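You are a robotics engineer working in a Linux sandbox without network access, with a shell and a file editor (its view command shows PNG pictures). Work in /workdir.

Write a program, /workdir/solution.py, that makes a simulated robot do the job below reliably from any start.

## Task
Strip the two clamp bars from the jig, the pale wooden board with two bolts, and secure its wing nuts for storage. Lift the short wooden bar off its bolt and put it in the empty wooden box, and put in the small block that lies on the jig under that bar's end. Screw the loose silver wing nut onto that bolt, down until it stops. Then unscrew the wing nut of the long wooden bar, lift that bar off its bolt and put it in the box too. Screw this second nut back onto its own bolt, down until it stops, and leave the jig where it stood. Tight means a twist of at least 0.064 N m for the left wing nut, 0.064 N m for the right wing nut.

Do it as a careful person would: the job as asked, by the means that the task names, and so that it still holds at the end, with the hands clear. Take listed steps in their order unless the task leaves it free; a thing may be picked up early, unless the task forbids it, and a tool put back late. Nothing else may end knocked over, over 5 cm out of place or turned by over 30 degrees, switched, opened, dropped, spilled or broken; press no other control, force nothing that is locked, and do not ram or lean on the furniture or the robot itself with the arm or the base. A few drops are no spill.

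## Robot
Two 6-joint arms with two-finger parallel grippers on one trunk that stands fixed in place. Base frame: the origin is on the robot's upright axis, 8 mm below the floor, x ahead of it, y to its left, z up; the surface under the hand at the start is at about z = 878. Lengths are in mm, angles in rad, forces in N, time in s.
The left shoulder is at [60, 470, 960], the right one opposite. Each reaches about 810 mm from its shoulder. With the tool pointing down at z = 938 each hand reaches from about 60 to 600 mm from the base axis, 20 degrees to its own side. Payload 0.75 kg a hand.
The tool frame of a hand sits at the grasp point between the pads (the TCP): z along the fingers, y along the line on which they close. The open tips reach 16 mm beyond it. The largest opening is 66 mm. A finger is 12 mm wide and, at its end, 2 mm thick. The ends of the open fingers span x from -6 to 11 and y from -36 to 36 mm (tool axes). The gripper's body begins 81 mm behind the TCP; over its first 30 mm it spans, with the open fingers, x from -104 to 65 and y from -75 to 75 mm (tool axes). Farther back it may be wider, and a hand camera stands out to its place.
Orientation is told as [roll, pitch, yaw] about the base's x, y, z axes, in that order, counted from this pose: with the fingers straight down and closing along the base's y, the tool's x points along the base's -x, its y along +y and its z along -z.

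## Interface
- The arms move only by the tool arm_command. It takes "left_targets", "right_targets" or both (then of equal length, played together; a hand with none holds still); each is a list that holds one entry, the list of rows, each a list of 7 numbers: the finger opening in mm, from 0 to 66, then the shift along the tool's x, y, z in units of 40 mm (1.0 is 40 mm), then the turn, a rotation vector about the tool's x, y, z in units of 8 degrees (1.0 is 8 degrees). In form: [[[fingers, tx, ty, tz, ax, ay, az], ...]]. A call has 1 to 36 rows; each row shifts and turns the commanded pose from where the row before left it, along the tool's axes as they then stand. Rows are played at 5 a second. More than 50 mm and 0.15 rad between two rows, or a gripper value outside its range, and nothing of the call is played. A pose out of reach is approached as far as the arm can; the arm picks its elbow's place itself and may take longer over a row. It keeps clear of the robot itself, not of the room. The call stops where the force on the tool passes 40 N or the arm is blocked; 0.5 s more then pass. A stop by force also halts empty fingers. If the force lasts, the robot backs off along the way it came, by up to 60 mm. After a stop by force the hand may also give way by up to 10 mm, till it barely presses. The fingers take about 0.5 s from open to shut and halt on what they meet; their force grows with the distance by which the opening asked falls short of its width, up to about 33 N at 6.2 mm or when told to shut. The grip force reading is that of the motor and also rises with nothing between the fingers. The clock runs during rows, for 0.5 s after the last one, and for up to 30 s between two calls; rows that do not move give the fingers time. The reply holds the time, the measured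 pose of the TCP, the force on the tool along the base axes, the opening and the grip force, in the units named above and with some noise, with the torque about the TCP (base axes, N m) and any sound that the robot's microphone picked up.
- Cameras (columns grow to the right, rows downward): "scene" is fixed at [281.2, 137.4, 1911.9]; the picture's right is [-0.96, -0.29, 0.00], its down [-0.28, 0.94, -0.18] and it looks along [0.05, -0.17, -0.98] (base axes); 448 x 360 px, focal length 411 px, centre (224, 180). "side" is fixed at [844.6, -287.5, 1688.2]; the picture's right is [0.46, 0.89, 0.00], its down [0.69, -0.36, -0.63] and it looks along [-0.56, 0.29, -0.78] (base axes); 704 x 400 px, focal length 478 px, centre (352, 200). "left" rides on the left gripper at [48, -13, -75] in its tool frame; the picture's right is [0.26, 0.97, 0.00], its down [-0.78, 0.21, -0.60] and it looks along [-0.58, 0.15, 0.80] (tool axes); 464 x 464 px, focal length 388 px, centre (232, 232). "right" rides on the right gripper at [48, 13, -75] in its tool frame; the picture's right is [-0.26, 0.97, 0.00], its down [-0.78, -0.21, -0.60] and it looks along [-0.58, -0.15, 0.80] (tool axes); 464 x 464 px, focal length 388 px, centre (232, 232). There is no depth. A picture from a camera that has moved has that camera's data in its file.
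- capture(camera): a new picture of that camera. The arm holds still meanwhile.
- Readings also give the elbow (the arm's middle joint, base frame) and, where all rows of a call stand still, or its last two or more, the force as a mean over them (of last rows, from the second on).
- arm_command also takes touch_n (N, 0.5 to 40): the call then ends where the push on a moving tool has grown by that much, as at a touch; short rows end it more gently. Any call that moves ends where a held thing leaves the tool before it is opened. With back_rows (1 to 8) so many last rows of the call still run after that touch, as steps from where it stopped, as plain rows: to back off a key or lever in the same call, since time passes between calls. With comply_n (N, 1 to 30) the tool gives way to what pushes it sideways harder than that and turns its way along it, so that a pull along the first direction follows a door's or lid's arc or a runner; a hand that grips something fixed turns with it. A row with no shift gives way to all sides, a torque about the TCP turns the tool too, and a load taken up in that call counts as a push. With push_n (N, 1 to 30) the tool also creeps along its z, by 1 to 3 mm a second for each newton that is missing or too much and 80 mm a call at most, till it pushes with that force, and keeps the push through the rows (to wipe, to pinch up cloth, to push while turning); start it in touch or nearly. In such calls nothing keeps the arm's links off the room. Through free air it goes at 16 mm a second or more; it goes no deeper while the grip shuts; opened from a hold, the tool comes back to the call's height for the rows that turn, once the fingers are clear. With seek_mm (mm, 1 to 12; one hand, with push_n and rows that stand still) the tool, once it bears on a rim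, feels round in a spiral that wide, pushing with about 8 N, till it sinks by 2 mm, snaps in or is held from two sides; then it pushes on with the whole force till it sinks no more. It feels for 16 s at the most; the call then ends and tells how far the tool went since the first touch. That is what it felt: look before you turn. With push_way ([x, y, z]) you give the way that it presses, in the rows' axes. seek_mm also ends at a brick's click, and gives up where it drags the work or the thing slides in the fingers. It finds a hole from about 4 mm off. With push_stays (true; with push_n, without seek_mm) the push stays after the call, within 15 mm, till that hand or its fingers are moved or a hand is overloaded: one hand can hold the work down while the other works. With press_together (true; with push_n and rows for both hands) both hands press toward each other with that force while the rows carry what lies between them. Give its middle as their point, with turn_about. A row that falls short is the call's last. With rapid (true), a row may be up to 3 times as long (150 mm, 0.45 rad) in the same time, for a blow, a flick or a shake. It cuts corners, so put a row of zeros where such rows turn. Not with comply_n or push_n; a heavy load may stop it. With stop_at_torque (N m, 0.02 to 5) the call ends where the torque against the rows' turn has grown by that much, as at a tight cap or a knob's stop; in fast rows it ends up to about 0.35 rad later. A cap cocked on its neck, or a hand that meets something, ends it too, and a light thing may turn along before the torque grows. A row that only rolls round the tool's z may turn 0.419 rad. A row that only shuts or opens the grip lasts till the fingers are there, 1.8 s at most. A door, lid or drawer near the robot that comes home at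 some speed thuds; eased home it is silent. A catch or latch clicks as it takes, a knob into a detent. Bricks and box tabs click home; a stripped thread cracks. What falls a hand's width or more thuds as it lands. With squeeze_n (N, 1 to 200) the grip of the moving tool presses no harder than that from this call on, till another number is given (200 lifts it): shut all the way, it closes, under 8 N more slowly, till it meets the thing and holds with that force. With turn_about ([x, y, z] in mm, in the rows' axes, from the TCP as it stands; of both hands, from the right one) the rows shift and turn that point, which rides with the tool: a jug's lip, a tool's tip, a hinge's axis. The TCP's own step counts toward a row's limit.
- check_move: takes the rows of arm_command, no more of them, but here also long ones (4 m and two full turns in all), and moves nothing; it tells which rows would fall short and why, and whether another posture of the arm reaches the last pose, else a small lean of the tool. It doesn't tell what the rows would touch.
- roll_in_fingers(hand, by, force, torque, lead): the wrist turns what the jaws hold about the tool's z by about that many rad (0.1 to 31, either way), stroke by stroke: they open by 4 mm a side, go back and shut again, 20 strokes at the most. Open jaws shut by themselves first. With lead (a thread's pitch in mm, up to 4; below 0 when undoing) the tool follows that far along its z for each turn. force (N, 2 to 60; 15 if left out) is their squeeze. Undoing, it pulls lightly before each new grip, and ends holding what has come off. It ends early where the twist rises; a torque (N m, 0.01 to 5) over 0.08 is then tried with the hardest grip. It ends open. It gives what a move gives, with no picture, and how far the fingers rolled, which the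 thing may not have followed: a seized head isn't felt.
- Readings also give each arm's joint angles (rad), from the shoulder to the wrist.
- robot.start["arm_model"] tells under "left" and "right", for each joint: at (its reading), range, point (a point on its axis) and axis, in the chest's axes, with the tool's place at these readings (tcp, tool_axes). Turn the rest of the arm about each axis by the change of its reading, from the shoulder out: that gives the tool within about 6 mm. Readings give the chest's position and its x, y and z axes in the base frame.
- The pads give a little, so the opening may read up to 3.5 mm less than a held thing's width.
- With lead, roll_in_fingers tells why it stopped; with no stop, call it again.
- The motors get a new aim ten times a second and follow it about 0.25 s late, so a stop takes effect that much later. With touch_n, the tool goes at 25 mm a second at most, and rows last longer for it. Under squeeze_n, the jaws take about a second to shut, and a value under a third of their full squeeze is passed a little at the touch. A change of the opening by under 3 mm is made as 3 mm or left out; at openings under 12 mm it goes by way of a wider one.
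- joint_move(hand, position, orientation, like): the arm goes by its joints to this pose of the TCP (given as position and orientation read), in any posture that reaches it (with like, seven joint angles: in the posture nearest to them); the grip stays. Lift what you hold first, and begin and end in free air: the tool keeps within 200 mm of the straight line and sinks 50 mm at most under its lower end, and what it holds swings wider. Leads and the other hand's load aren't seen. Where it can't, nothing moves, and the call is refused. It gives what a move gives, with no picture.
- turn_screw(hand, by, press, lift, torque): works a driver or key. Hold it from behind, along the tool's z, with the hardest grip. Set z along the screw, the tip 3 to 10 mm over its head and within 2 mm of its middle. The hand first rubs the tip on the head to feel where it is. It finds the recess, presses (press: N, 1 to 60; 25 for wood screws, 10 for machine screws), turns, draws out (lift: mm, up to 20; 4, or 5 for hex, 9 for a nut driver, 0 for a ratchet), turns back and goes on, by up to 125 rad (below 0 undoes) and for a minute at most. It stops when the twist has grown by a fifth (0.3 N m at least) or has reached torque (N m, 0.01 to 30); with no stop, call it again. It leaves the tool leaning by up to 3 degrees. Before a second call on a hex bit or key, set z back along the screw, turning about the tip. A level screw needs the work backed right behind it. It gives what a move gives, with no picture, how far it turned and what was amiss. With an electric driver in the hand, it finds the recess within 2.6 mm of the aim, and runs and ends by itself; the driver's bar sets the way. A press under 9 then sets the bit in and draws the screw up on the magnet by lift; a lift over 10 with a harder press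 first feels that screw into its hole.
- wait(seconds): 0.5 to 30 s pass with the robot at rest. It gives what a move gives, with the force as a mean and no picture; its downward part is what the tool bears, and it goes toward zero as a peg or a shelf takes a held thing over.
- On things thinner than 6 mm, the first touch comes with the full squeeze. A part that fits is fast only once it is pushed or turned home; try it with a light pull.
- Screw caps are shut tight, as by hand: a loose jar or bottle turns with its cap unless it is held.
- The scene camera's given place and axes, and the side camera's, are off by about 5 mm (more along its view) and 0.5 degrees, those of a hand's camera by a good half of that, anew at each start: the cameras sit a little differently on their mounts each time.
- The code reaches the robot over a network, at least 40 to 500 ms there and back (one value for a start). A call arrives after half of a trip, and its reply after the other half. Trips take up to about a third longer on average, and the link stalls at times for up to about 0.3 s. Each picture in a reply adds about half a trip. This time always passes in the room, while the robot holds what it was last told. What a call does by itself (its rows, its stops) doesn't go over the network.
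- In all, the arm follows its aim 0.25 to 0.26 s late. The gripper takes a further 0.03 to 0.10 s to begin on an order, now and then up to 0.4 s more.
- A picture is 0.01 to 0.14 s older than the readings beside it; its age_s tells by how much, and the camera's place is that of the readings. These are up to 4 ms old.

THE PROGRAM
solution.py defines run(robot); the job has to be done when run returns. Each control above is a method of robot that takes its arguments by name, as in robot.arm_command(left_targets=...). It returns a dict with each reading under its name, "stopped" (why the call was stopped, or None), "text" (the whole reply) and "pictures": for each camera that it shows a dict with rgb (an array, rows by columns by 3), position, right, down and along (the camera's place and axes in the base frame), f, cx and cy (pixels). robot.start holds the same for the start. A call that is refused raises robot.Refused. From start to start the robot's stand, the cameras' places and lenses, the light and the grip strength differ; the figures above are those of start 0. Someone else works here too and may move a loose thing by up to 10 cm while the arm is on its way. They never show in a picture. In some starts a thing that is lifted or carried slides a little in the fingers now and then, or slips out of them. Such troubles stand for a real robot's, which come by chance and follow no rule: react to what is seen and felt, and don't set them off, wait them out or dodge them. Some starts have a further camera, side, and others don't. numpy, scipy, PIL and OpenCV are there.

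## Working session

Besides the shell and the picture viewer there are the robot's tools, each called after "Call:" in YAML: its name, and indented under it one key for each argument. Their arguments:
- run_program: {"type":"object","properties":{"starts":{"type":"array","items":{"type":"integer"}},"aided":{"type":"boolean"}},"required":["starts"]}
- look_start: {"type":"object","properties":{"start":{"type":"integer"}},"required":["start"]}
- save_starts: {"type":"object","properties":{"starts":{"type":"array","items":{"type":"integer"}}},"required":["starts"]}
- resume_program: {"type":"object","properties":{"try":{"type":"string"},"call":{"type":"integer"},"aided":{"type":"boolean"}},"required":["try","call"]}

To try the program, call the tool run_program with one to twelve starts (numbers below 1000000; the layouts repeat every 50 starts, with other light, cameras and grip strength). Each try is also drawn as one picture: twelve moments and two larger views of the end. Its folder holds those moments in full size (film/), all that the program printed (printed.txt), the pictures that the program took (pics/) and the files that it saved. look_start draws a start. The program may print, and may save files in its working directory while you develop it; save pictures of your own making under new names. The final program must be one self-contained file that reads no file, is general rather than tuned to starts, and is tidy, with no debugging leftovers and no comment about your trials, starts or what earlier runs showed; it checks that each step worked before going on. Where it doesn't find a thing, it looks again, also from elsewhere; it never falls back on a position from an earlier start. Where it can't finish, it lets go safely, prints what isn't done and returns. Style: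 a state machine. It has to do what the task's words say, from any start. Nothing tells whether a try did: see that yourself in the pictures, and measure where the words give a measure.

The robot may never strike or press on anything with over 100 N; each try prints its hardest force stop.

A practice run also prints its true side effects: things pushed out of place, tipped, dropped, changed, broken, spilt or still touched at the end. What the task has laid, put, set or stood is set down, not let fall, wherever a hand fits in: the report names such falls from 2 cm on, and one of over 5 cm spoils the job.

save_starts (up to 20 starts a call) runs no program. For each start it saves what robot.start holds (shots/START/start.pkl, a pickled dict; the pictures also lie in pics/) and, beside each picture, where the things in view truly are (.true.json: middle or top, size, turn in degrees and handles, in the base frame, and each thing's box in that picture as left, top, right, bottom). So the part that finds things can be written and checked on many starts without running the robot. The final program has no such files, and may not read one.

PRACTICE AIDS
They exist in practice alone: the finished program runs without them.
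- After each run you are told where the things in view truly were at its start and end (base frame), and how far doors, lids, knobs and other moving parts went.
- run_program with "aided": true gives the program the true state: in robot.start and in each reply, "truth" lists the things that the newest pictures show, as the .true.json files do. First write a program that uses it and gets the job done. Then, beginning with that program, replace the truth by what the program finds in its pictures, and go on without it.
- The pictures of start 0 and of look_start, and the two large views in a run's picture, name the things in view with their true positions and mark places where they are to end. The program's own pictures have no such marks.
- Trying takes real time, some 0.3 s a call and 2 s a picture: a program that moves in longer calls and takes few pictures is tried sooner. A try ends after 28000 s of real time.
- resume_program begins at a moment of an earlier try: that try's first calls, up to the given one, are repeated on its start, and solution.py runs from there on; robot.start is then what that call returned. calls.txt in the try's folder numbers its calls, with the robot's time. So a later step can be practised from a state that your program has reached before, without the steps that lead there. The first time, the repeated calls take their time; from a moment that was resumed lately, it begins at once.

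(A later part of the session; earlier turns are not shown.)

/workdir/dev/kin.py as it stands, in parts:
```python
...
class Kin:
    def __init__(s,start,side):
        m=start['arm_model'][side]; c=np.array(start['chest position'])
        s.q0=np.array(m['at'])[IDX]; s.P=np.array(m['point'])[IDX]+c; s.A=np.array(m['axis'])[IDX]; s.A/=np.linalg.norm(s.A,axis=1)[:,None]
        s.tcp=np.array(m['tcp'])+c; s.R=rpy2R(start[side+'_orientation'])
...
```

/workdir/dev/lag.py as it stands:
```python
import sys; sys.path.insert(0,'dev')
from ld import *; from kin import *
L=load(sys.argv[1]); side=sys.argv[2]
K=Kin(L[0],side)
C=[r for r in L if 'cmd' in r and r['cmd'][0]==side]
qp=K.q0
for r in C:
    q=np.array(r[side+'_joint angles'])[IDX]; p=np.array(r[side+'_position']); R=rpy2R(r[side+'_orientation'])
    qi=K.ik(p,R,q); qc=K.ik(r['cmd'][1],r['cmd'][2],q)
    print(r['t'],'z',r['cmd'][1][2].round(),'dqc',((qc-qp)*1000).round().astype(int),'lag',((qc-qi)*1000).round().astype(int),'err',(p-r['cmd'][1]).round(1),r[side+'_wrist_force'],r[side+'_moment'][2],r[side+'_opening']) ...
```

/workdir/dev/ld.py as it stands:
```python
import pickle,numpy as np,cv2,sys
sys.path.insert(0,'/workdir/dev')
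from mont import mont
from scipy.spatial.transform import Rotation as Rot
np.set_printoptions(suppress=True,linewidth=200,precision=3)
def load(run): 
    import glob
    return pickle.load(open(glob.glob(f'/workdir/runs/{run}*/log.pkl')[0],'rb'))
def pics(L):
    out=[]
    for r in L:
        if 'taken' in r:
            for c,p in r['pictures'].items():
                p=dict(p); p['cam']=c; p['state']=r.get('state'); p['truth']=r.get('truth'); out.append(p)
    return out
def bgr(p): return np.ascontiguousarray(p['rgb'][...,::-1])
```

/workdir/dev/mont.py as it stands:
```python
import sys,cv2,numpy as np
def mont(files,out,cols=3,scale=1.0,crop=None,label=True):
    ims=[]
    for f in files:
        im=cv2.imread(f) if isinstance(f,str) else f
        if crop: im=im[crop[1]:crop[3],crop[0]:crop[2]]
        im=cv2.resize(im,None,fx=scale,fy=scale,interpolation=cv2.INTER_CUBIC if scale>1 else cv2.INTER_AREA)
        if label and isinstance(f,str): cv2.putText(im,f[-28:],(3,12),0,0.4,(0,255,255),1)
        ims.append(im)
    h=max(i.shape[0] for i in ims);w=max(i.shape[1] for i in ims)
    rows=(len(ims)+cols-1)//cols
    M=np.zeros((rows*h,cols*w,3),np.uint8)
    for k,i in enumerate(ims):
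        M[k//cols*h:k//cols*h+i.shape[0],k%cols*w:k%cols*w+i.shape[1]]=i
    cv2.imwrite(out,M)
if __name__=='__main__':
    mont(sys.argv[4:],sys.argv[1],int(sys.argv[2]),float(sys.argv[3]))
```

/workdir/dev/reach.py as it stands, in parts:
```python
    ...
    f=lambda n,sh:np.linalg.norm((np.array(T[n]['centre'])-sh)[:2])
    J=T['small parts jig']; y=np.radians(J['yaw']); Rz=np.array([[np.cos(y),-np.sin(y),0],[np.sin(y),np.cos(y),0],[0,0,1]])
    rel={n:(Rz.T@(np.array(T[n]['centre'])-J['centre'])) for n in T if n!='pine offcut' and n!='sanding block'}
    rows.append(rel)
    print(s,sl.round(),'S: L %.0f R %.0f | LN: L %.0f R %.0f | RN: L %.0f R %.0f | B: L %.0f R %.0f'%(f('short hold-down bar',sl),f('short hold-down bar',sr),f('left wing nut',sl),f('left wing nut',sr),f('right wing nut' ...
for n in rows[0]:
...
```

```bash
cd /workdir; python3 dev/lag.py 006 right
```

```text
4.2 z 1046.0 dqc [ -81  503 -590   -1   75  -79] lag [  0  15 -23  -2   5  -1] err [-2.1 -2.   1.2] [-16.4, -22.3, -11.4] -0.07 66.0
5.1 z 1046.0 dqc [0 0 0 0 0 0] lag [ -1  10 -14  -2   3  -1] err [-1.6 -1.2  1.2] [-17.4, -22.8, -12.0] -0.1 66.0
6.1 z 1046.0 dqc [0 0 0 0 0 0] lag [ -1  10 -14  -2   3  -1] err [-1.6 -1.2  1.2] [-16.9, -23.5, -13.1] -0.08 66.0
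7.1 z 1046.0 dqc [0 0 0 0 0 0] lag [ -1  10 -14  -2   3  -1] err [-1.6 -1.2  1.2] [-17.3, -24.0, -12.0] -0.06 66.0
8.1 z 1043.0 dqc [  0  -7  22   0 -16   0] lag [ 0  5  5 -2 -7 -1] err [-1.2 -0.7  4.2] [1.8, 5.1, 7.8] -0.08 66.0
9.1 z 1040.0 dqc [  0  -6  21   0 -15   0] lag [  0  -2   9  -1 -10  -1] err [-0.8 -0.3  1.3] [5.8, 9.3, 8.8] -0.06 66.0
10.1 z 1037.0 dqc [  0  -5  20   0 -15   0] lag [  0 -10  21  -2 -18  -1] err [-0.5  0.3  1. ] [7.1, 9.9, 8.4] -0.03 66.0
11.1 z 1034.0 dqc [  0  -5  19   0 -14   0] lag [  0 -12  -3   0   0   0] err [ 0.   0.5 -7. ] [13.1, 19.0, 9.0] 0.0 66.0
12.0 z 1031.0 dqc [  0  -4  18   0 -14   0] lag [  0 -19   7  -1  -6   0] err [ 0.6  0.8 -7.6] [12.7, 19.6, 9.1] 0.06 66.0
13.0 z 1028.0 dqc [  0  -4  17   0 -13   0] lag [  0 -21   2   0  -1   0] err [  0.7   1.1 -10.5] [15.4, 21.0, 9.0] 0.01 66.0
14.0 z 1025.0 dqc [  0  -4  17   0 -13   0] lag [  0 -24   6   0  -3   0] err [  0.9   1.4 -10.6] [15.9, 22.5, 9.1] 0.0 66.0
15.0 z 1022.0 dqc [  0  -3  16   0 -13   0] lag [  0 -28   1   0  -3  -1] err [  0.7   0.7 -14.4] [18.9, 25.8, 8.3] -0.01 66.0
16.0 z 1025.0 dqc [  0   3 -16   0  13   0] lag [  0 -25 -10   0   5  -2] err [  0.5   0.7 -16.1] [-3.6, -4.5, -10.1] 0.01 66.0
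17.2 z 1028.0 dqc [  0   4 -17   0  13   0] lag [ -1 -21  -5   1   3  -1] err [  0.5   1.1 -12.2] [1.0, 0.6, -2.2] 0.01 66.0
18.2 z 1031.0 dqc [  0   4 -17   0  13   0] lag [ -1 -16 -13   1   7   0] err [  0.2   0.6 -12.2] [-5.4, -10.3, -8.9] 0.06 66.0
19.2 z 1034.0 dqc [  0   4 -18   0  14   0] lag [  0 -14   4   1  -4   0] err [ 0.4  0.7 -5.8] [-9.0, -15.8, -10.4] 0.03 66.0
20.1 z 1037.0 dqc [  0   5 -19   0  14   0] lag [ 0 -6 -8  1  2  0] err [-0.2 -0.2 -5.7] [-9.6, -15.4, -9.4] 0.05 66.0
21.1 z 1040.0 dqc [  0   5 -20   0  15   0] lag [ 0 -3 -5  0  1  0] err [ 0.  -0.2 -2.8] [-12.6, -18.4, -11.4] 0.01 66.0
22.3 z 1043.0 dqc [  0   6 -21   0  15   0] lag [-1  4 -1  1  0 -1] err [-0.5 -0.3  1.5] [-14.6, -20.4, -10.3] 0.02 66.0
23.3 z 1046.0 dqc [  0   7 -22   0  16   0] lag [ 0  8 -5  0  1  0] err [-0.6 -0.8  2.4] [-16.4, -23.9, -12.7] 0.03 66.0
24.5 z 986.0 dqc [   0  -60  310    0 -249    0] lag [  0 -30   3   1  -4  -1] err [  0.5   0.1 -14.8] [16.7, 24.0, 4.1] -0.04 66.0
25.4 z 986.0 dqc [0 0 0 0 0 0] lag [  1 -29   0   0   0  -1] err [  0.6   0.2 -15.2] [16.4, 23.9, 5.6] -0.03 66.0
27.1 z 1046.0 dqc [   0   60 -310    0  249    0] lag [ 0  6 -5  1  4  0] err [-0.2 -0.4  1.6] [-16.6, -22.8, -12.3] -0.01 66.0
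28.0 z 1046.0 dqc [0 0 0 0 0 0] lag [0 3 1 1 0 0] err [-0.1 -0.2  2. ] [-17.1, -24.7, -12.7] -0.01 66.0
29.2 z 986.0 dqc [   0  -60  310    0 -249    0] lag [  1 -42  26   0 -18  -1] err [  1.6   1.6 -14.2] [17.5, 24.4, 4.0] -0.01 66.0
30.2 z 986.0 dqc [0 0 0 0 0 0] lag [  1 -39  19   0 -12   0] err [  1.4   1.4 -14.4] [17.6, 23.9, 4.8] -0.03 66.0
31.8 z 1046.0 dqc [   0   60 -310    0  249    0] lag [-2  3  2  1 -2  1] err [-0.8  0.1  2.5] [-15.7, -23.1, -12.5] 0.05 66.0
32.8 z 1046.0 dqc [0 0 0 0 0 0] lag [-2  1  8  1 -5  0] err [-1.   0.4  3. ] [-16.4, -24.7, -13.6] 0.04 66.0
35.6 z 996.0 dqc [   0  -57  271    0 -214    0] lag [ -2 -36  13   1  -9  -3] err [  0.4   1.8 -14.6] [18.0, 25.6, 5.2] 0.0 66.0
39.0 z 996.0 dqc [    0    -2     3    -1    -3 -1500] lag [ -1 -28  -2   2  -1 -10] err [  0.1   0.2 -15.3] [8.1, 11.5, 0.3] -0.02 66.0
42.7 z 996.0 dqc [   -1     0     1     2    -1 -1501] lag [ -1 -28  14   3 -12 -13] err [  0.6   0.8 -10.2] [5.9, 7.8, 0.3] -0.02 66.0
46.5 z 996.0 dqc [   1    0   -1   -2    1 1501] lag [ -1 -28   8  -2  -3   4] err [  0.    1.9 -12.2] [1.3, 3.3, -2.5] 0.03 66.0
50.2 z 996.0 dqc [   0    2   -3    1    3 1500] lag [ -2 -28   0   0  -1   9] err [ -0.4   1.  -14.3] [3.5, 5.2, -2.7] 0.04 66.0
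54.0 z 996.0 dqc [  -1    0    0    2   -1 1499] lag [ -1 -28   8  -1  -8   7] err [ -0.3   1.1 -12.4] [-3.4, -6.2, -7.7] 0.01 66.0
57.8 z 996.0 dqc [    1     0     0    -2     1 -1499] lag [ -1 -27   6   2  -5  -6] err [  0.2   0.8 -12.4] [10.9, 15.8, 1.4] -0.06 66.0
61.6 z 996.0 dqc [    0    -2     3    -1    -3 -1500] lag [ -1 -26   5   2  -5 -12] err [  0.2   0.6 -12.2] [-0.6, -1.7, -5.7] -0.01 66.0
65.3 z 996.0 dqc [   -1     0     1     2    -1 -1501] lag [ -1 -27   9  -1  -5 -11] err [  0.3   1.4 -11.7] [7.6, 11.3, 0.0] -0.06 66.0
69.1 z 996.0 dqc [   1    0   -1   -2    1 1501] lag [ -1 -26   3  -1  -3   7] err [  0.    1.  -12.4] [7.5, 12.6, -0.1] 0.02 66.0
72.9 z 996.0 dqc [   0    2   -3    1    3 1500] lag [ -1 -26   6   0  -7   1] err [ -0.1   0.5 -12. ] [9.9, 14.8, 1.5] 0.04 66.0
76.7 z 996.0 dqc [  -1    0    0    2   -1 1499] lag [  0 -27  13  -1  -8   9] err [  0.7   1.6 -10.1] [12.9, 16.1, 4.5] 0.0 66.0
80.5 z 996.0 dqc [    1     0     0    -2     1 -1499] lag [ -1 -27   3  -1   1  -8] err [  0.3   1.6 -13.3] [2.1, 4.1, -3.6] -0.03 66.0
82.7 z 996.0 dqc [0 0 0 0 0 0] lag [ -1 -27   3  -1   1  -1] err [  0.3   1.6 -13.3] [2.9, 5.0, -2.8] 0.01 50.2
84.9 z 996.0 dqc [0 0 0 0 0 0] lag [ -1 -27   3  -1   1  -1] err [  0.3   1.6 -13.3] [3.2, 4.8, -4.4] 0.01 36.0
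86.8 z 996.0 dqc [0 0 0 0 0 0] lag [ -1 -27   3  -1   1  -1] err [  0.3   1.6 -13.3] [3.6, 4.7, -2.7] -0.03 24.1
89.0 z 996.0 dqc [0 0 0 0 0 0] lag [ -1 -27   3  -1   1  -1] err [  0.3   1.6 -13.3] [3.3, 5.5, -3.5] 0.01 11.9
91.1 z 996.0 dqc [0 0 0 0 0 0] lag [ -1 -27   3  -1   1  -1] err [  0.3   1.6 -13.3] [1.1, 4.5, -3.8] 0.0 0.0
93.5 z 996.0 dqc [0 0 0 0 0 0] lag [ -1 -27   3  -1   1  -1] err [  0.3   1.6 -13.3] [2.0, 3.9, -3.4] -0.04 65.7
96.1 z 996.0 dqc [   -1    -2     4     1    -4 -2835] lag [  1 -27  -1   1   1  -7] err [  1.    0.3 -14.3] [11.6, 16.9, 2.9] 0.0 65.7
98.2 z 996.0 dqc [   1    2   -4   -1    4 2835] lag [  0 -27   5   4  -4  14] err [  1.1   0.3 -12.3] [-3.2, -4.2, -7.4] 0.0 65.7
100.4 z 996.0 dqc [   -1    -2     4     1    -4 -2835] lag [  0 -28   1   1  -1 -16] err [  0.8   0.3 -14.5] [13.6, 18.3, 3.1] -0.01 65.7
102.6 z 996.0 dqc [   1    2   -4   -1    4 2835] lag [  0 -27   4   1  -6  14] err [  0.4   0.2 -12.9] [-4.5, -7.0, -8.5] 0.02 65.7
104.8 z 996.0 dqc [   -1    -2     4     1    -4 -2835] lag [  0 -29   9   1  -8 -12] err [  0.8   0.7 -12.1] [15.5, 20.5, 6.9] -0.03 65.7
107.0 z 996.0 dqc [   1    2   -4   -1    4 2835] lag [  0 -28   8   2  -6  14] err [  0.9   0.7 -12.1] [-3.0, -3.0, -6.6] 0.02 65.7
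109.1 z 996.0 dqc [   -1    -2     4     1    -4 -2835] lag [  0 -27  -2   1   0 -13] err [  0.4   0.2 -14.4] [1.5, 2.9, -4.9] -0.04 65.7
111.3 z 996.0 dqc [   1    2   -4   -1    4 2835] lag [  0 -27   4  -2  -4  10] err [  0.1   0.7 -12.7] [2.3, 2.7, -2.5] 0.01 65.7
```

```bash
cd /workdir; python3 - <<'E'
import sys; sys.path.insert(0,'dev')
from ld import *; from kin import *
L=load('006'); side='right'
K=Kin(L[0],side)
C=[r for r in L if 'cmd' in r and r['cmd'][0]==side]
for r in C[:29]:
    q=np.array(r[side+'_joint angles'])[IDX]; p=np.array(r[side+'_position'])
    qc=K.ik(r['cmd'][1],r['cmd'][2],q)
    print(r['t'],r['cmd'][1][2].round(),q[[1,2,4]],qc[[1,2,4]].round(3),p,r[side+'_orientation'])
P=pics(L)
mont([bgr(p) for p in P[2:8]+P[14:20]],'/tmp/a.png',4,0.9)
E
```

```text
4.2 1046.0 [0.649 0.637 1.857] [0.665 0.614 1.864] [ 355.9  -47.  1047.2] [-0.001, 0.003, 0.0]
5.1 1046.0 [0.654 0.628 1.861] [0.665 0.614 1.864] [ 356.4  -46.2 1047.2] [0.0, 0.002, 0.0]
6.1 1046.0 [0.654 0.628 1.861] [0.665 0.614 1.864] [ 356.4  -46.2 1047.2] [0.0, 0.002, 0.0]
7.1 1046.0 [0.654 0.628 1.861] [0.665 0.614 1.864] [ 356.4  -46.2 1047.2] [0.0, 0.002, 0.0]
8.1 1043.0 [0.654 0.63  1.857] [0.658 0.636 1.848] [ 356.8  -45.7 1047.2] [0.004, 0.0, 0.0]
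9.1 1040.0 [0.654 0.649 1.843] [0.652 0.657 1.833] [ 357.2  -45.3 1041.3] [-0.002, 0.003, 0.0]
10.1 1037.0 [0.654 0.661 1.831] [0.647 0.677 1.819] [ 357.5  -44.7 1038. ] [-0.004, 0.005, 0.0]
11.1 1034.0 [0.654 0.698 1.805] [0.642 0.696 1.805] [ 358.   -44.5 1027. ] [-0.012, 0.009, 0.0]
12.0 1031.0 [0.654 0.712 1.794] [0.637 0.715 1.791] [ 358.6  -44.2 1023.4] [-0.014, 0.011, 0.0]
13.0 1028.0 [0.654 0.731 1.777] [0.633 0.732 1.777] [ 358.7  -43.9 1017.5] [-0.017, 0.012, 0.0]
14.0 1025.0 [0.654 0.742 1.768] [0.63  0.749 1.764] [ 358.9  -43.6 1014.4] [-0.017, 0.012, 0.0]
15.0 1022.0 [0.654 0.764 1.754] [0.626 0.765 1.752] [ 358.7  -44.3 1007.6] [-0.025, 0.018, -0.002]
16.0 1025.0 [0.654 0.761 1.758] [0.63  0.749 1.764] [ 358.5  -44.3 1008.9] [-0.025, 0.018, -0.002]
17.2 1028.0 [0.654 0.737 1.773] [0.633 0.732 1.777] [ 358.5  -43.9 1015.8] [-0.019, 0.012, 0.0]
18.2 1031.0 [0.654 0.726 1.784] [0.637 0.715 1.791] [ 358.2  -44.4 1018.8] [-0.019, 0.012, 0.0]
19.2 1034.0 [0.654 0.695 1.806] [0.642 0.696 1.805] [ 358.4  -44.3 1028.2] [-0.011, 0.007, 0.0]
20.1 1037.0 [0.654 0.684 1.819] [0.647 0.677 1.819] [ 357.8  -45.2 1031.3] [-0.011, 0.007, 0.0]
21.1 1040.0 [0.654 0.663 1.831] [0.652 0.657 1.833] [ 358.   -45.2 1037.2] [-0.005, 0.004, 0.0]
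22.3 1043.0 [0.654 0.637 1.848] [0.658 0.636 1.848] [ 357.5  -45.3 1044.5] [0.001, -0.002, 0.0]
23.3 1046.0 [0.656 0.621 1.861] [0.665 0.614 1.864] [ 357.4  -45.8 1048.4] [0.003, -0.002, 0.0]
24.5 986.0 [0.635 0.92  1.62 ] [0.605 0.924 1.615] [358.5 -44.9 971.2] [-0.026, 0.017, -0.002]
25.4 986.0 [0.635 0.922 1.616] [0.605 0.924 1.615] [358.6 -44.8 970.8] [-0.024, 0.017, -0.002]
27.1 1046.0 [0.658 0.62  1.859] [0.665 0.614 1.864] [ 357.8  -45.4 1047.6] [0.003, -0.003, 0.0]
28.0 1046.0 [0.661 0.613 1.864] [0.665 0.614 1.864] [ 357.9  -45.2 1048. ] [0.003, -0.003, 0.0]
29.2 986.0 [0.646 0.899 1.63 ] [0.605 0.924 1.615] [359.6 -43.4 971.8] [-0.028, 0.019, -0.002]
30.2 986.0 [0.642 0.906 1.625] [0.605 0.924 1.615] [359.4 -43.6 971.6] [-0.026, 0.018, -0.001]
31.8 1046.0 [0.66  0.616 1.862] [0.665 0.614 1.864] [ 357.2  -44.9 1048.5] [0.003, -0.003, 0.002]
32.8 1046.0 [0.661 0.609 1.868] [0.665 0.614 1.864] [ 357.   -44.6 1049. ] [0.003, -0.003, 0.002]
35.6 996.0 [0.642 0.873 1.658] [0.608 0.885 1.65 ] [358.4 -43.2 981.4] [-0.026, 0.017, -0.002]
```

View /tmp/a.png

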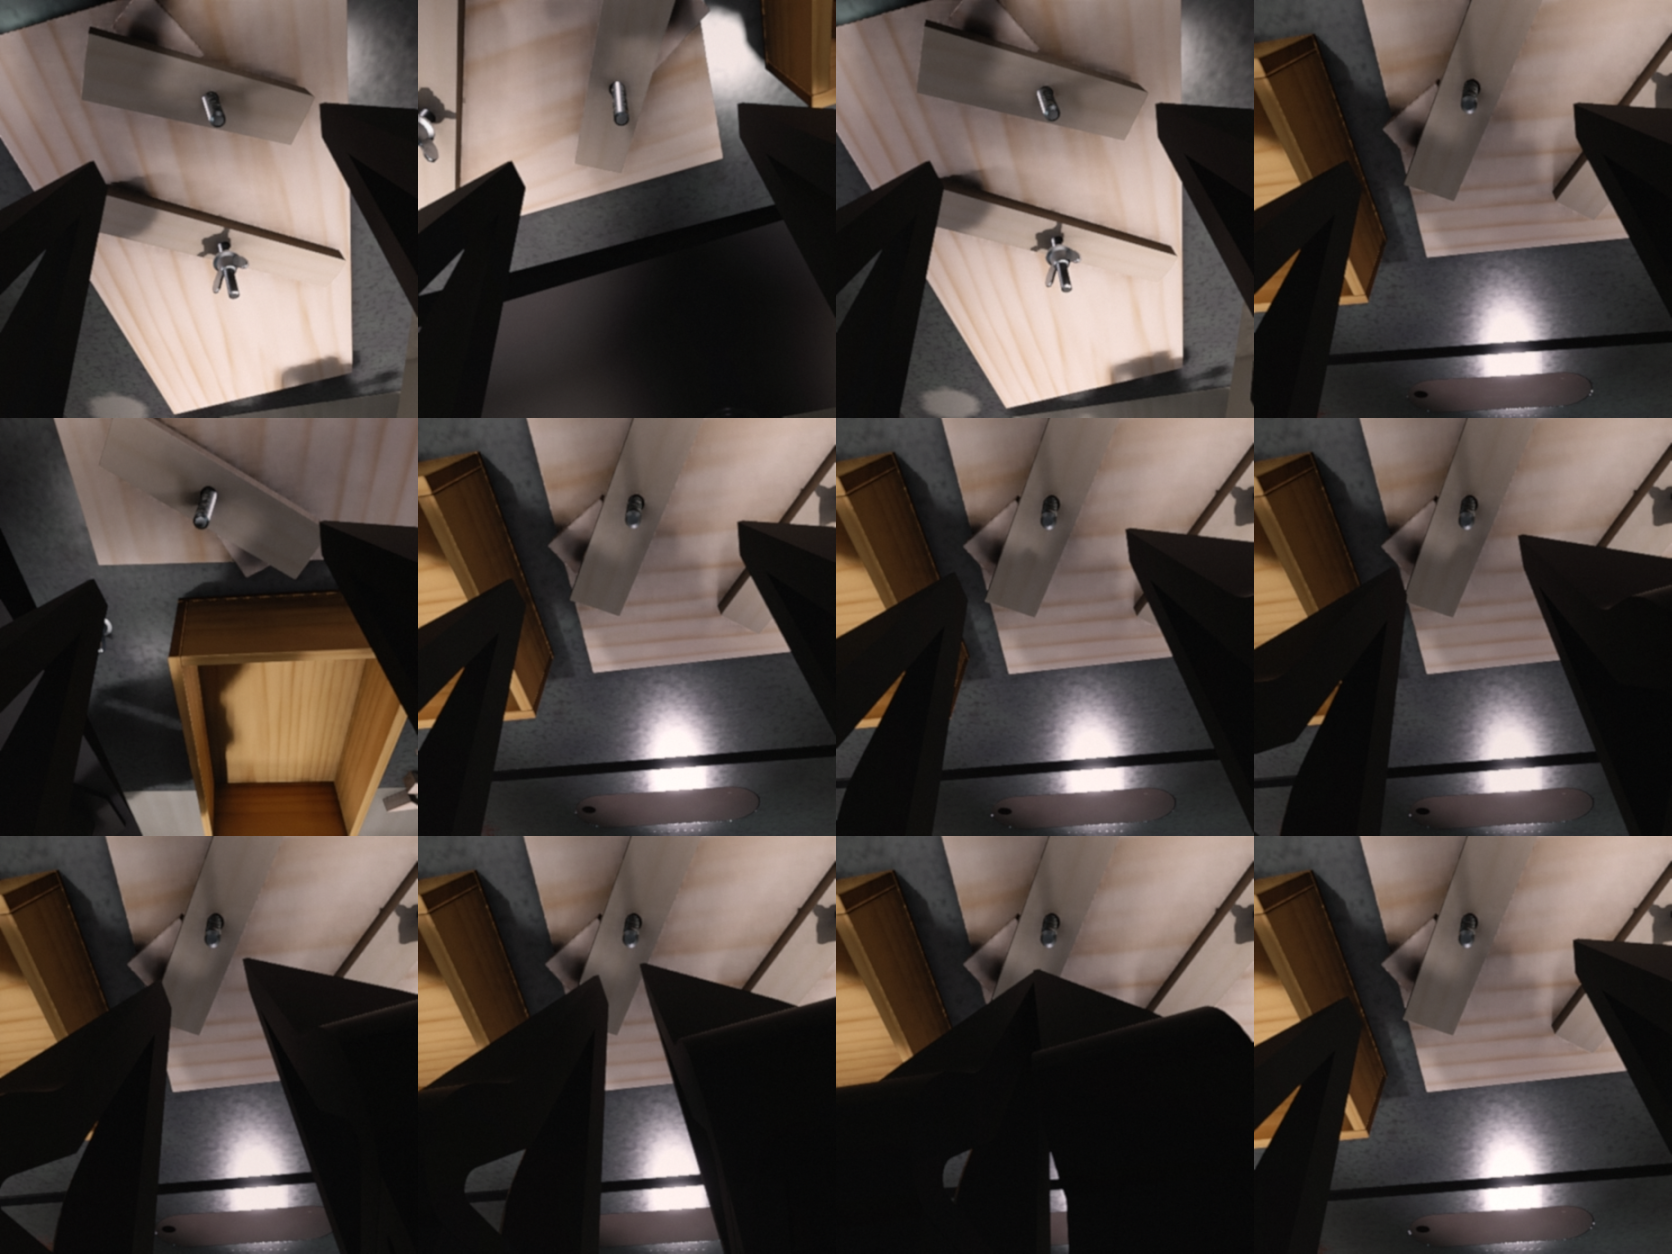

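```bash
cd /workdir; cat > dev/vis0.py <<'E'
import numpy as np, cv2, json, pickle
from scipy.spatial.transform import Rotation as Rot
from scipy.ndimage import map_coordinates
def camR(p): 
    M=np.array([p['right'],p['down'],p['along']]).T
    U,_,V=np.linalg.svd(M); return U@V
def proj(p,X,R=None,c=None):
    R=camR(p) if R is None else R; c=p['position'] if c is None else c
    d=(np.asarray(X,float)-c)@R
    return d[...,:2]/d[...,2:3]*p['f']+[p['cx']-.5,p['cy']-.5]
def truth(s):
    th=json.load(open(f'/workdir/shots/{s%50}/pics/000_scene.true.json'))['things']
    return {t['name']:t for t in th if 'centre' in t}
def start(s): return pickle.load(open(f'/workdir/shots/{s}/start.pkl','rb'))
def logim(p,sig=0.8):
    g=p['rgb'].astype(np.float32)
    return np.log(cv2.GaussianBlur(g.mean(2),(0,0),sig)+12)
def edge_search(L,uv,n,rng,pol):
    s=np.arange(-rng,rng+.01,.5)
    t=np.stack([-n[:,1],n[:,0]],1)
    G=0
    for o in (-1.5,0,1.5):
        P=uv[:,None]+n[:,None]*s[None,:,None]+o*t[:,None]
        f=lambda Q: map_coordinates(L,[Q[...,1],Q[...,0]],order=1,mode='nearest')
        G=G+f(P+n[:,None]*.7)-f(P-n[:,None]*.7)
    G=np.where(np.asarray(pol).reshape(-1,1)==0,abs(G),G*np.asarray(pol).reshape(-1,1))/3
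    k=np.clip(G.argmax(1),1,len(s)-2); i=np.arange(len(k))
    a,b,c=G[i,k-1],G[i,k],G[i,k+1]
    off=np.clip(.5*(a-c)/np.minimum(a-2*b+c,-1e-6),-1,1)*.5
    return s[k]+off,b
E
cat > dev/m1.py <<'E'
import sys; sys.path.insert(0,'dev')
from ld import *; from vis0 import *
from scipy.optimize import least_squares
res=[];ims=[]
for s in range(0,50):
    T=truth(s); st=start(s); J=T['small parts jig']; tz=T['kit box']['foot_top_z'][0]
    d=np.array(T['kit box']['centre'])-J['centre']; yaw=np.arctan2(d[1],d[0])-np.arctan2(-330.06,23.41)
    for cam in ('side','scene'):
        p=st['pictures'][cam]; L=cv2.GaussianBlur(p['rgb'].astype(np.float32).mean(2),(0,0),.8)/50
        x=np.array([J['centre'][0],J['centre'][1],tz+16,0,0,yaw,185,356.])
        u=np.linspace(-.47,.47,30); o=np.ones(30)*.5
        M=np.vstack([np.c_[u,o],np.c_[u,-o],np.c_[o,u],np.c_[-o,u]]); N=np.repeat([[0,1],[0,-1],[1,0],[-1,0]],30,0); Tn=np.c_[-N[:,1],N[:,0]]
        def pts(x,M): return Rot.from_euler('xyz',x[3:6]).apply(np.c_[M*x[6:8],np.zeros(len(M))])+x[:3]
        x0=x.copy()
        for rng in (8,5,3,2):
            uv=proj(p,pts(x,M)); t=proj(p,pts(x,M+Tn*.01))-uv; n=np.c_[-t[:,1],t[:,0]]; n/=np.linalg.norm(n,axis=1)[:,None]
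            n*=np.sign(((proj(p,pts(x,M+N*.01))-uv)*n).sum(1))[:,None]
            off,g=edge_search(L,uv,n,rng,-np.ones(len(uv))); tg=uv+n*off[:,None]; w=np.clip(g/.3,0,1)
            r=least_squares(lambda x:np.r_[w*((proj(p,pts(x,M))-tg)*n).sum(1),(x[2]-x0[2])/5],x,loss='cauchy',f_scale=.4); x=r.x
        e=r.fun[:-1]; good=np.mean((abs(e)<.6)&(w>.5))
        dd=Rot.from_euler('z',-yaw).apply(x[:3]-[J['centre'][0],J['centre'][1],tz])
        if good>.8: res.append(np.r_[dd,np.degrees(x[3:5]),np.degrees(x[5]-yaw),x[6:]])
res=np.array(res); print(len(res)); print(np.median(res,0)); print(res.std(0))
E
python3 dev/m1.py
```

```text
65
[  0.676   0.377  16.     -0.411  -3.848   0.432 185.797 358.203]
[5.87  6.066 0.    1.31  1.02  0.978 2.583 9.015]
```

```bash
cd /workdir; cat > dev/m2.py <<'E'
import sys; sys.path.insert(0,'dev')
from ld import *; from vis0 import *
from scipy.optimize import least_squares
def jigpose(s):
    T=truth(s); J=T['small parts jig']; tz=T['kit box']['foot_top_z'][0]
    d=np.array(T['kit box']['centre'])-J['centre']; yaw=np.arctan2(d[1],d[0])-np.arctan2(-330.06,23.41)
    R=Rot.from_euler('xyz',[0,np.radians(-4.6),yaw]).as_matrix()
    return R,np.array(J['centre'])-R@[0,0,18.]
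def box(c,size,yaw,tilt=0):
    R=Rot.from_euler('xyz',[0,tilt,yaw]).as_matrix(); s=np.array(size)/2
    V=np.array([[i,j,k] for i in(-1,1) for j in(-1,1) for k in(-1,1)])*s
    E=[(a,b) for a in range(8) for b in range(a) if (abs(V[a]-V[b])>0).sum()==1]
    V=V@R.T+c; return [(V[a],V[b]) for a,b in E]
def draw(p,segs,R=None,c=None,sc=1,gamma=.7):
    im=(255*(bgr(p)/255.)**gamma).astype(np.uint8); im=cv2.resize(im,None,fx=sc,fy=sc,interpolation=cv2.INTER_CUBIC)
    for a,b in segs:
        X=np.linspace(a,b,40); Rc=camR(p) if R is None else R; cc=p['position'] if c is None else c
        X=X[((X-cc)@Rc)[:,2]>20]
        if len(X)>1: cv2.polylines(im,[(((proj(p,X,R,c)+.5)*sc-.5)*16).astype(np.int32)],False,(0,255,0),1,cv2.LINE_AA,4)
    return im
if __name__=='__main__':
    R,t=jigpose(18); T=truth(18)
    for n in T: print(n,R.T@(T[n]['centre']-t))
    segs=box([0,0,-3],[185,356,6],0)[:]+[([-7,-34.5,0],[-7,-34.5,54]),([-14,-134,0],[-14,-134,54])]
    segs=[(R@a+t,R@b+t) for a,b in segs]
    P=pics(load('005'))[35:50:3]+pics(load('006'))[2:7:2]
    mont([draw(p,segs) for p in P],'/tmp/a.png',4,.9)
E
python3 dev/m2.py
```

```text
short hold-down bar [ -16.367 -134.339   18.314]
heel block [  -2.641 -159.443    6.174]
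small parts jig [ 0.  0. 18.]
long hold-down bar [ -8.925 -32.58    5.676]
left wing nut [ -4.481 -34.446  34.412]
right wing nut [-109.131 -230.428   -0.307]
kit box [  22.942 -330.177   11.138]
pine offcut [ 161.309 -490.409  -23.069]
```

View /tmp/a.png

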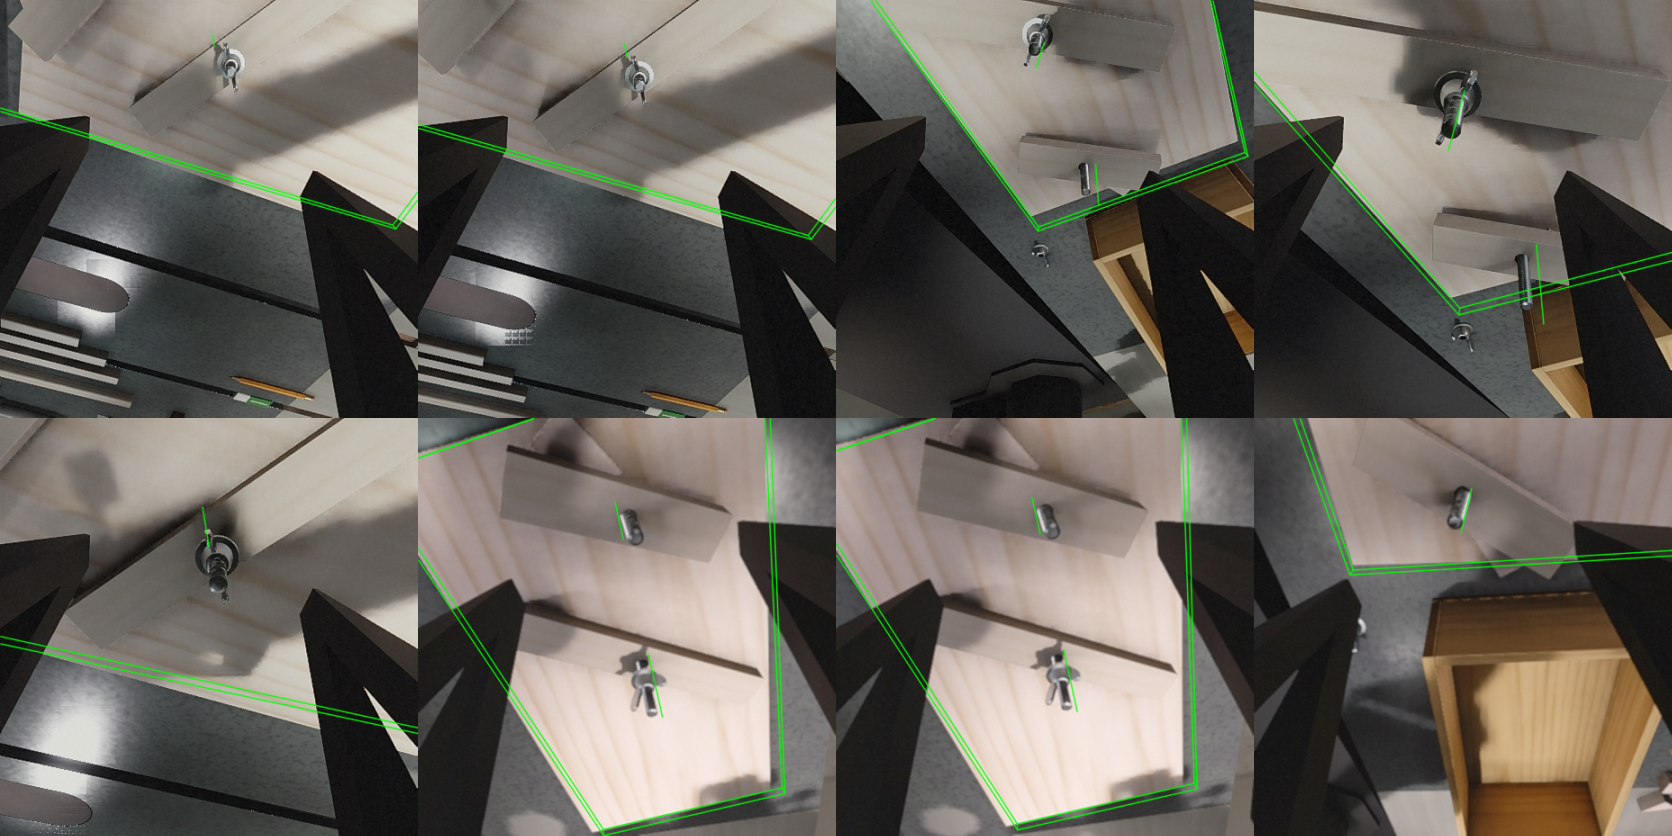

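```bash
cd /workdir; python3 - <<'E'
import sys; sys.path.insert(0,'dev')
from ld import *
def cr(f,x,y,r=55):
    im=cv2.imread(f) if isinstance(f,str) else f
    im=cv2.copyMakeBorder(im,r,r,r,r,0)[y:y+2*r,x:x+2*r]
    return (255*(im/255.)**.65).astype(np.uint8)
d='runs/004_start0/pics/'
P=pics(load('005'))
ims=[cr(d+'015_right.png',378,370),cr(d+'020_right.png',158,370),cr(d+'018_right.png',115,410),cr(d+'006_right.png',238,115),cr(d+'013_right.png',297,130),cr(d+'015_right.png',266,225),cr(bgr(P[45]),245,125),cr(bgr(P[22]),228,145)]
mont(ims,'/tmp/a.png',4,3.3)
E
```

```text
(no output)
```

View /tmp/a.png

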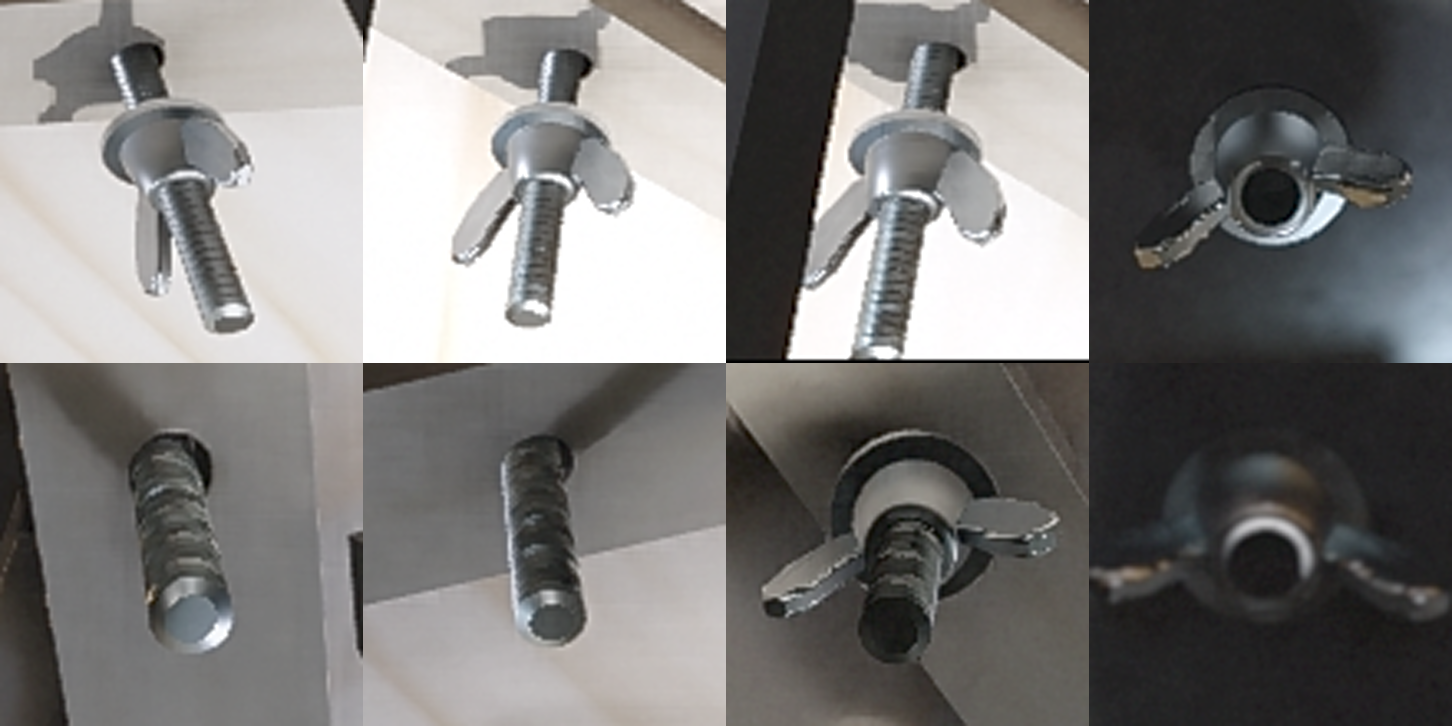

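```bash
cd /workdir; cat > dev/base1.py <<'E'
import numpy as np, pickle, cv2
from scipy.spatial.transform import Rotation as Rot
np.set_printoptions(suppress=True,linewidth=200,precision=2)
R0=np.diag([-1.,1.,-1.])
def rpy2R(o): return Rot.from_euler('xyz',o).as_matrix()@R0
def rot(v): return Rot.from_rotvec(v).as_matrix()
def rvec(R): return Rot.from_matrix(R).as_rotvec()
IDX=[0,1,3,4,5,6]
U=np.radians(8)
LOG=[]
class Arm:
    def __init__(s,robot,side):
        s.r=robot; s.side=side; s.op=66.; st=robot.start
        s.read(st); s.cR=s.R.copy()
        m=MODEL[side]; c=np.array(st['chest position'])
        s.q0=np.array(m['at'])[IDX]; s.P=np.array(m['point'])[IDX]+c; s.A=np.array(m['axis'])[IDX]; s.A/=np.linalg.norm(s.A,axis=1)[:,None]
        s.tcp=np.array(m['tcp'])+c; s.R_0=Rot.from_matrix(np.array(m['tool_axes']).T).as_matrix()
    def fk(s,q):
        R=np.eye(3); t=np.zeros(3); P=[];A=[]
        for i in range(6):
            p=R@s.P[i]+t; a=R@s.A[i]; P.append(p);A.append(a)
            r=rot(a*(q[i]-s.q0[i])); R=r@R; t=r@(t-p)+p
        x=R@s.tcp+t; P=np.array(P);A=np.array(A)
        return x,R@s.R_0,np.vstack([np.cross(A,x-P).T,A.T])
    def read(s,rep):
        s.rep=rep; k=s.side
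        s.p=np.array(rep[k+'_position']); s.R=rpy2R(rep[k+'_orientation'])
        s.f=np.array(rep[k+'_wrist_force']); s.m=np.array(rep[k+'_moment']); s.w=rep[k+'_opening']; s.q=np.array(rep[k+'_joint angles'])[IDX]; s.g=rep[k+'_grasp_force']
        LOG.append(rep)
    def extra(s):
        return [l for l in s.rep['text'].split('\n') if not l.startswith(('left_','right_','chest','t:','left joints','right joints'))]
    def cmd(s,rows,**kw):
        rep=s.r.arm_command(**{s.side+'_targets':[[list(map(float,r)) for r in rows]]},**kw); s.read(rep)
        if s.extra(): print('  !',rep['t'],s.extra(),rep['stopped'])
        return rep
    def shift(s,dp,rv=(0,0,0),op=None,step=30,rstep=.14,still=0,**kw):
        "dp base frame; rv tool frame"
        if op is not None: s.op=op
        dp=np.array(dp,float); rv=np.array(rv,float)
        n=max(1,int(np.ceil(np.linalg.norm(dp)/step)),int(np.ceil(np.linalg.norm(rv)/rstep)))
        rows=[]; Rc=s.R.copy()
        for i in range(n):
            rows.append([s.op,*(Rc.T@dp/n/40),*(rv/n/U)]); Rc=Rc@rot(rv/n)
        rows+=[[s.op,0,0,0,0,0,0]]*still
        for i in range(0,len(rows),36): rep=s.cmd(rows[i:i+36],**kw)
        return rep
    def roll(s,a,op=None,rate=.41,pre=0,post=0,**kw):
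        if op is not None: s.op=op
        n=int(np.ceil(abs(a)/rate)); z=[[s.op,0,0,0,0,0,0]]
        return s.cmd(z*pre+[[s.op,0,0,0,0,0,a/n/U]]*n+z*post,**kw)
    def grip(s,op,**kw):
        s.op=op; return s.cmd([[op,0,0,0,0,0,0]]*2,**kw)
    def go(s,p,R,tol=None,**kw):
        s.shift(p-s.p,rvec(s.R.T@R),**kw)
        if tol: s.settle(p,R,tol)
    def settle(s,p,R,tol,n=6):
        for i in range(n):
            e=np.r_[p-s.p,rvec(R@s.R.T)]
            if np.linalg.norm(e[:2])<tol and abs(e[2])<3*tol and np.linalg.norm(e[3:])<.03: break
            J=s.fk(s.q)[2]; W=np.diag([1,1,.5,30,30,60.])
            free=[0,1,2,3,4,5] if np.linalg.norm(e[3:5])>.02 or np.linalg.norm(e[:3])>10 else [0,2,3,4,5]
            dq=np.linalg.lstsq(W@J[:,free],W@e,rcond=None)[0]; d=J[:,free]@dq
            s.shift(d[:3],s.R.T@d[3:])
        print('settle',i,p-s.p,np.degrees(rvec(R@s.R.T)))
    def cap(s,cam=None):
        rep=s.r.capture(camera=cam or s.side); rep['state']=s.rep; LOG.append(rep); return rep
def things(rep):
    return {t['name']:t for t in rep['truth'] if 'centre' in t}
def tell(rep,*names):
    T=things(rep); return ' '.join(f"{n[:9]} {T[n]['centre']} y{T[n]['yaw']} t{T[n]['tilt']} {T[n]['size']}" for n in names if n in T)
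def dump(): pickle.dump(LOG,open('log.pkl','wb'))
def toolR(n,yaw):
    ax=np.cross([0,0,1.],n); return rot(ax/max(1e-9,np.linalg.norm(ax))*np.arcsin(np.linalg.norm(ax)))@rpy2R([0,0,yaw])
def jigpose(T):
    J=T['small parts jig']
    d=np.array(T['kit box']['centre'])-J['centre']; yaw=np.arctan2(d[1],d[0])-np.arctan2(-330.06,23.41)
    R=Rot.from_euler('xyz',[0,np.radians(-4.6),yaw]).as_matrix()
    return R,np.array(J['centre'])-R@[0,0,18.]
import sys; 
E
python3 - <<'E'
import pickle
m=pickle.load(open('/workdir/shots/0/start.pkl','rb'))['arm_model']
open('/workdir/dev/base1.py','a').write('MODEL='+repr(m)+'\n')
E
cat > dev/e4.py <<'E'
def run(robot):
    T=things(robot.start); LOG.append(robot.start)
    R=Arm(robot,'right'); L=Arm(robot,'left')
    RJ,tJ=jigpose(T); n=RJ[:,2]
    R.go(np.array([250,-300,1124.]),R0)
    c=np.array(T['left wing nut']['centre'])
    L.go(c+70*n,toolR(n,-1.5),tol=1); L.cap()
    L.roll(2.8+L.q[5]); print(L.q); Rt=L.R.copy(); L.cap()
    L.go(c+25*n,Rt,tol=1,step=10)
    L.go(c+12*n,Rt,tol=1,step=10); L.cap()
    for k in range(22):
        L.grip(18,squeeze_n=8); w=L.w
        if k<2: L.cap()
        for j in range(2):
            L.roll(-2.8); print(k,'w',w,L.w,'mz',L.m[2],'p',L.p,tell(L.rep,'left wing nut','small parts jig'))
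        if k<2 or k>16: L.cap()
        L.grip(44); L.roll(5.6)
        T=things(L.rep); 
        if 'left wing nut' in T and k%3==2:
            c=np.array(T['left wing nut']['centre']); L.settle(c+12*n,Rt,1)
    L.cap()
    dump()
E
cat dev/base1.py dev/e4.py > solution.py
```

```text
(no output)
```

Call:
run_program:
  starts: [18]
  aided: true

```text
start 18: the program ran to its end; ended at 329 s after 170 calls; force stops 0; side effects: jig was pushed out of place; kit box was pushed out of place; hold down was dragged, not carried; hold down was dragged, not carried; picture: runs/007_start18/film.png
truly, at the start (base frame, mm): short hold-down bar middle [358.0, -45.0, 896.0], turned -35.0 degrees; kit box top [385.0, -243.0, 867.0], turned -94.0 degrees; heel block middle [371.0, -71.0, 885.0], turned -63.0 degrees; small parts jig middle [383.0, 88.0, 897.0], turned -94.0 degrees; long hold-down bar middle [373.0, 56.0, 884.0], turned -40.0 degrees; left wing nut middle [375.0, 54.0, 913.0], turned -94.0 degrees; right wing nut middle [261.0, -135.0, 870.0], turned -94.0 degrees; kit box middle [385.0, -243.0, 892.0], turned -94.0 degrees; pine offcut middle [526.0, -319.0, 873.0], turned 141.0 degrees; pine offcut middle [527.0, -367.0, 869.0], turned -13.0 degrees; pine offcut middle [515.0, -412.0, 869.0], turned -137.0 degrees
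truly, at the end (base frame, mm): short hold-down bar middle [359.0, -128.0, 896.0], turned -18.0 degrees; kit box top [385.0, -295.0, 867.0], turned -87.0 degrees; heel block middle [379.0, -150.0, 886.0], turned -46.0 degrees; small parts jig middle [359.0, 6.0, 897.0], turned -83.0 degrees; long hold-down bar middle [356.0, -26.0, 884.0], turned -31.0 degrees; left wing nut middle [356.0, -29.0, 931.0], turned -32.0 degrees; right wing nut middle [259.0, -188.0, 870.0], turned -5.0 degrees; kit box middle [385.0, -295.0, 892.0], turned -87.0 degrees; pine offcut middle [526.0, -319.0, 873.0], turned 141.0 degrees; pine offcut middle [527.0, -367.0, 869.0], turned -13.0 degrees; pine offcut middle [515.0, -412.0, 869.0], turned -137.0 degrees; table insert middle [696.0, -83.0, 857.0], turned -94.0 degrees
0, 72.0]
16 w 28.7 28.7 mz 0.02 p [317.1  -9.3 937.1] left wing [309.0, -16.0, 927.0] y94.0 t4 [19.0, 26.0, 16.0] small par [315.0, 19.0, 897.0] y-88.0 t5 [356.0, 185.0, 72.0]
16 w 28.7 28.4 mz 0.0 p [316.2  -8.8 935.9] left wing [310.0, -18.0, 929.0] y-109.0 t3 [19.0, 26.0, 16.0] small par [315.0, 17.0, 897.0] y-88.0 t3 [356.0, 185.0, 72.0]
  ! 259.4 ['stopped in row 3 (left hand): the held thing left the tool; the commanded pose is now the measured one'] stopped in row 3 (left hand): the held thing left the tool; the commanded pose is now the measured one
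17 w 18.5 17.5 mz 0.02 p [315.8  -9.5 937.7] left wing [307.0, -18.0, 928.0] y-106.0 t5 [19.0, 26.0, 16.0] small par [314.0, 17.0, 897.0] y-88.0 t5 [356.0, 185.0, 72.0]
17 w 18.5 18.2 mz -0.01 p [315.8  -9.6 938.2] left wing [309.0, -20.0, 928.0] y-1.0 t4 [19.0, 26.0, 16.0] small par [315.0, 15.0, 897.0] y-88.0 t4 [356.0, 185.0, 72.0]
  ! 266.7 ['left hand out of reach, approached as far as the arm can: row 11 (row 11: joint 6 at its end (1 is at the shoulder); short by 1.0 mm and 0.367 rad)'] None
settle 5 [ 1.04  1.06 -3.34] [0.75 0.18 0.04]
18 w 17.2 17.2 mz -0.03 p [312.2 -19.6 943.2] left wing [303.0, -26.0, 929.0] y134.0 t5 [19.0, 26.0, 16.0] small par [310.0, 8.0, 897.0] y-88.0 t5 [356.0, 185.0, 72.0]
18 w 17.2 17.2 mz -0.04 p [309.  -18.9 940.2] left wing [302.0, -28.0, 929.0] y-58.0 t4 [19.0, 26.0, 16.0] small par [308.0, 7.0, 897.0] y-88.0 t4 [356.0, 185.0, 72.0]
19 w 28.4 28.4 mz -0.05 p [308.8 -19.2 939. ] left wing [302.0, -27.0, 930.0] y102.0 t4 [19.0, 26.0, 16.0] small par [308.0, 8.0, 897.0] y-88.0 t4 [356.0, 185.0, 72.0]
19 w 28.4 28.4 mz -0.05 p [309.1 -20.6 938.1] left wing [302.0, -28.0, 930.0] y-97.0 t4 [19.0, 26.0, 16.0] small par [308.0, 7.0, 897.0] y-88.0 t5 [356.0, 185.0, 72.0]
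20 w 18.5 18.2 mz -0.06 p [309.2 -20.2 937.9] left wing [304.0, -35.0, 931.0] y-47.0 t5 [19.0, 26.0, 16.0] small par [310.0, 0.0, 897.0] y-87.0 t5 [356.0, 185.0, 72.0]
20 w 18.5 17.5 mz 0.01 p [307.1 -21.8 937.4] left wing [318.0, -26.0, 931.0] y-19.0 t5 [19.0, 26.0, 16.0] small par [322.0, 9.0, 897.0] y-85.0 t5 [356.0, 185.0, 72.0]
settle 5 [0.84 1.06 0.66] [0.19 0.08 0.01]
21 w 19.8 19.8 mz -0.02 p [332.1 -24.6 941.8] left wing [353.0, -30.0, 931.0] y-33.0 t5 [19.0, 26.0, 16.0] small par [356.0, 6.0, 897.0] y-84.0 t5 [356.0, 185.0, 72.0]
21 w 19.8 19.8 mz -0.01 p [331.5 -24.2 938.1] left wing [353.0, -30.0, 931.0] y-33.0 t5 [19.0, 26.0, 16.0] small par [356.0, 6.0, 897.0] y-84.0 t5 [356.0, 185.0, 72.0]
```

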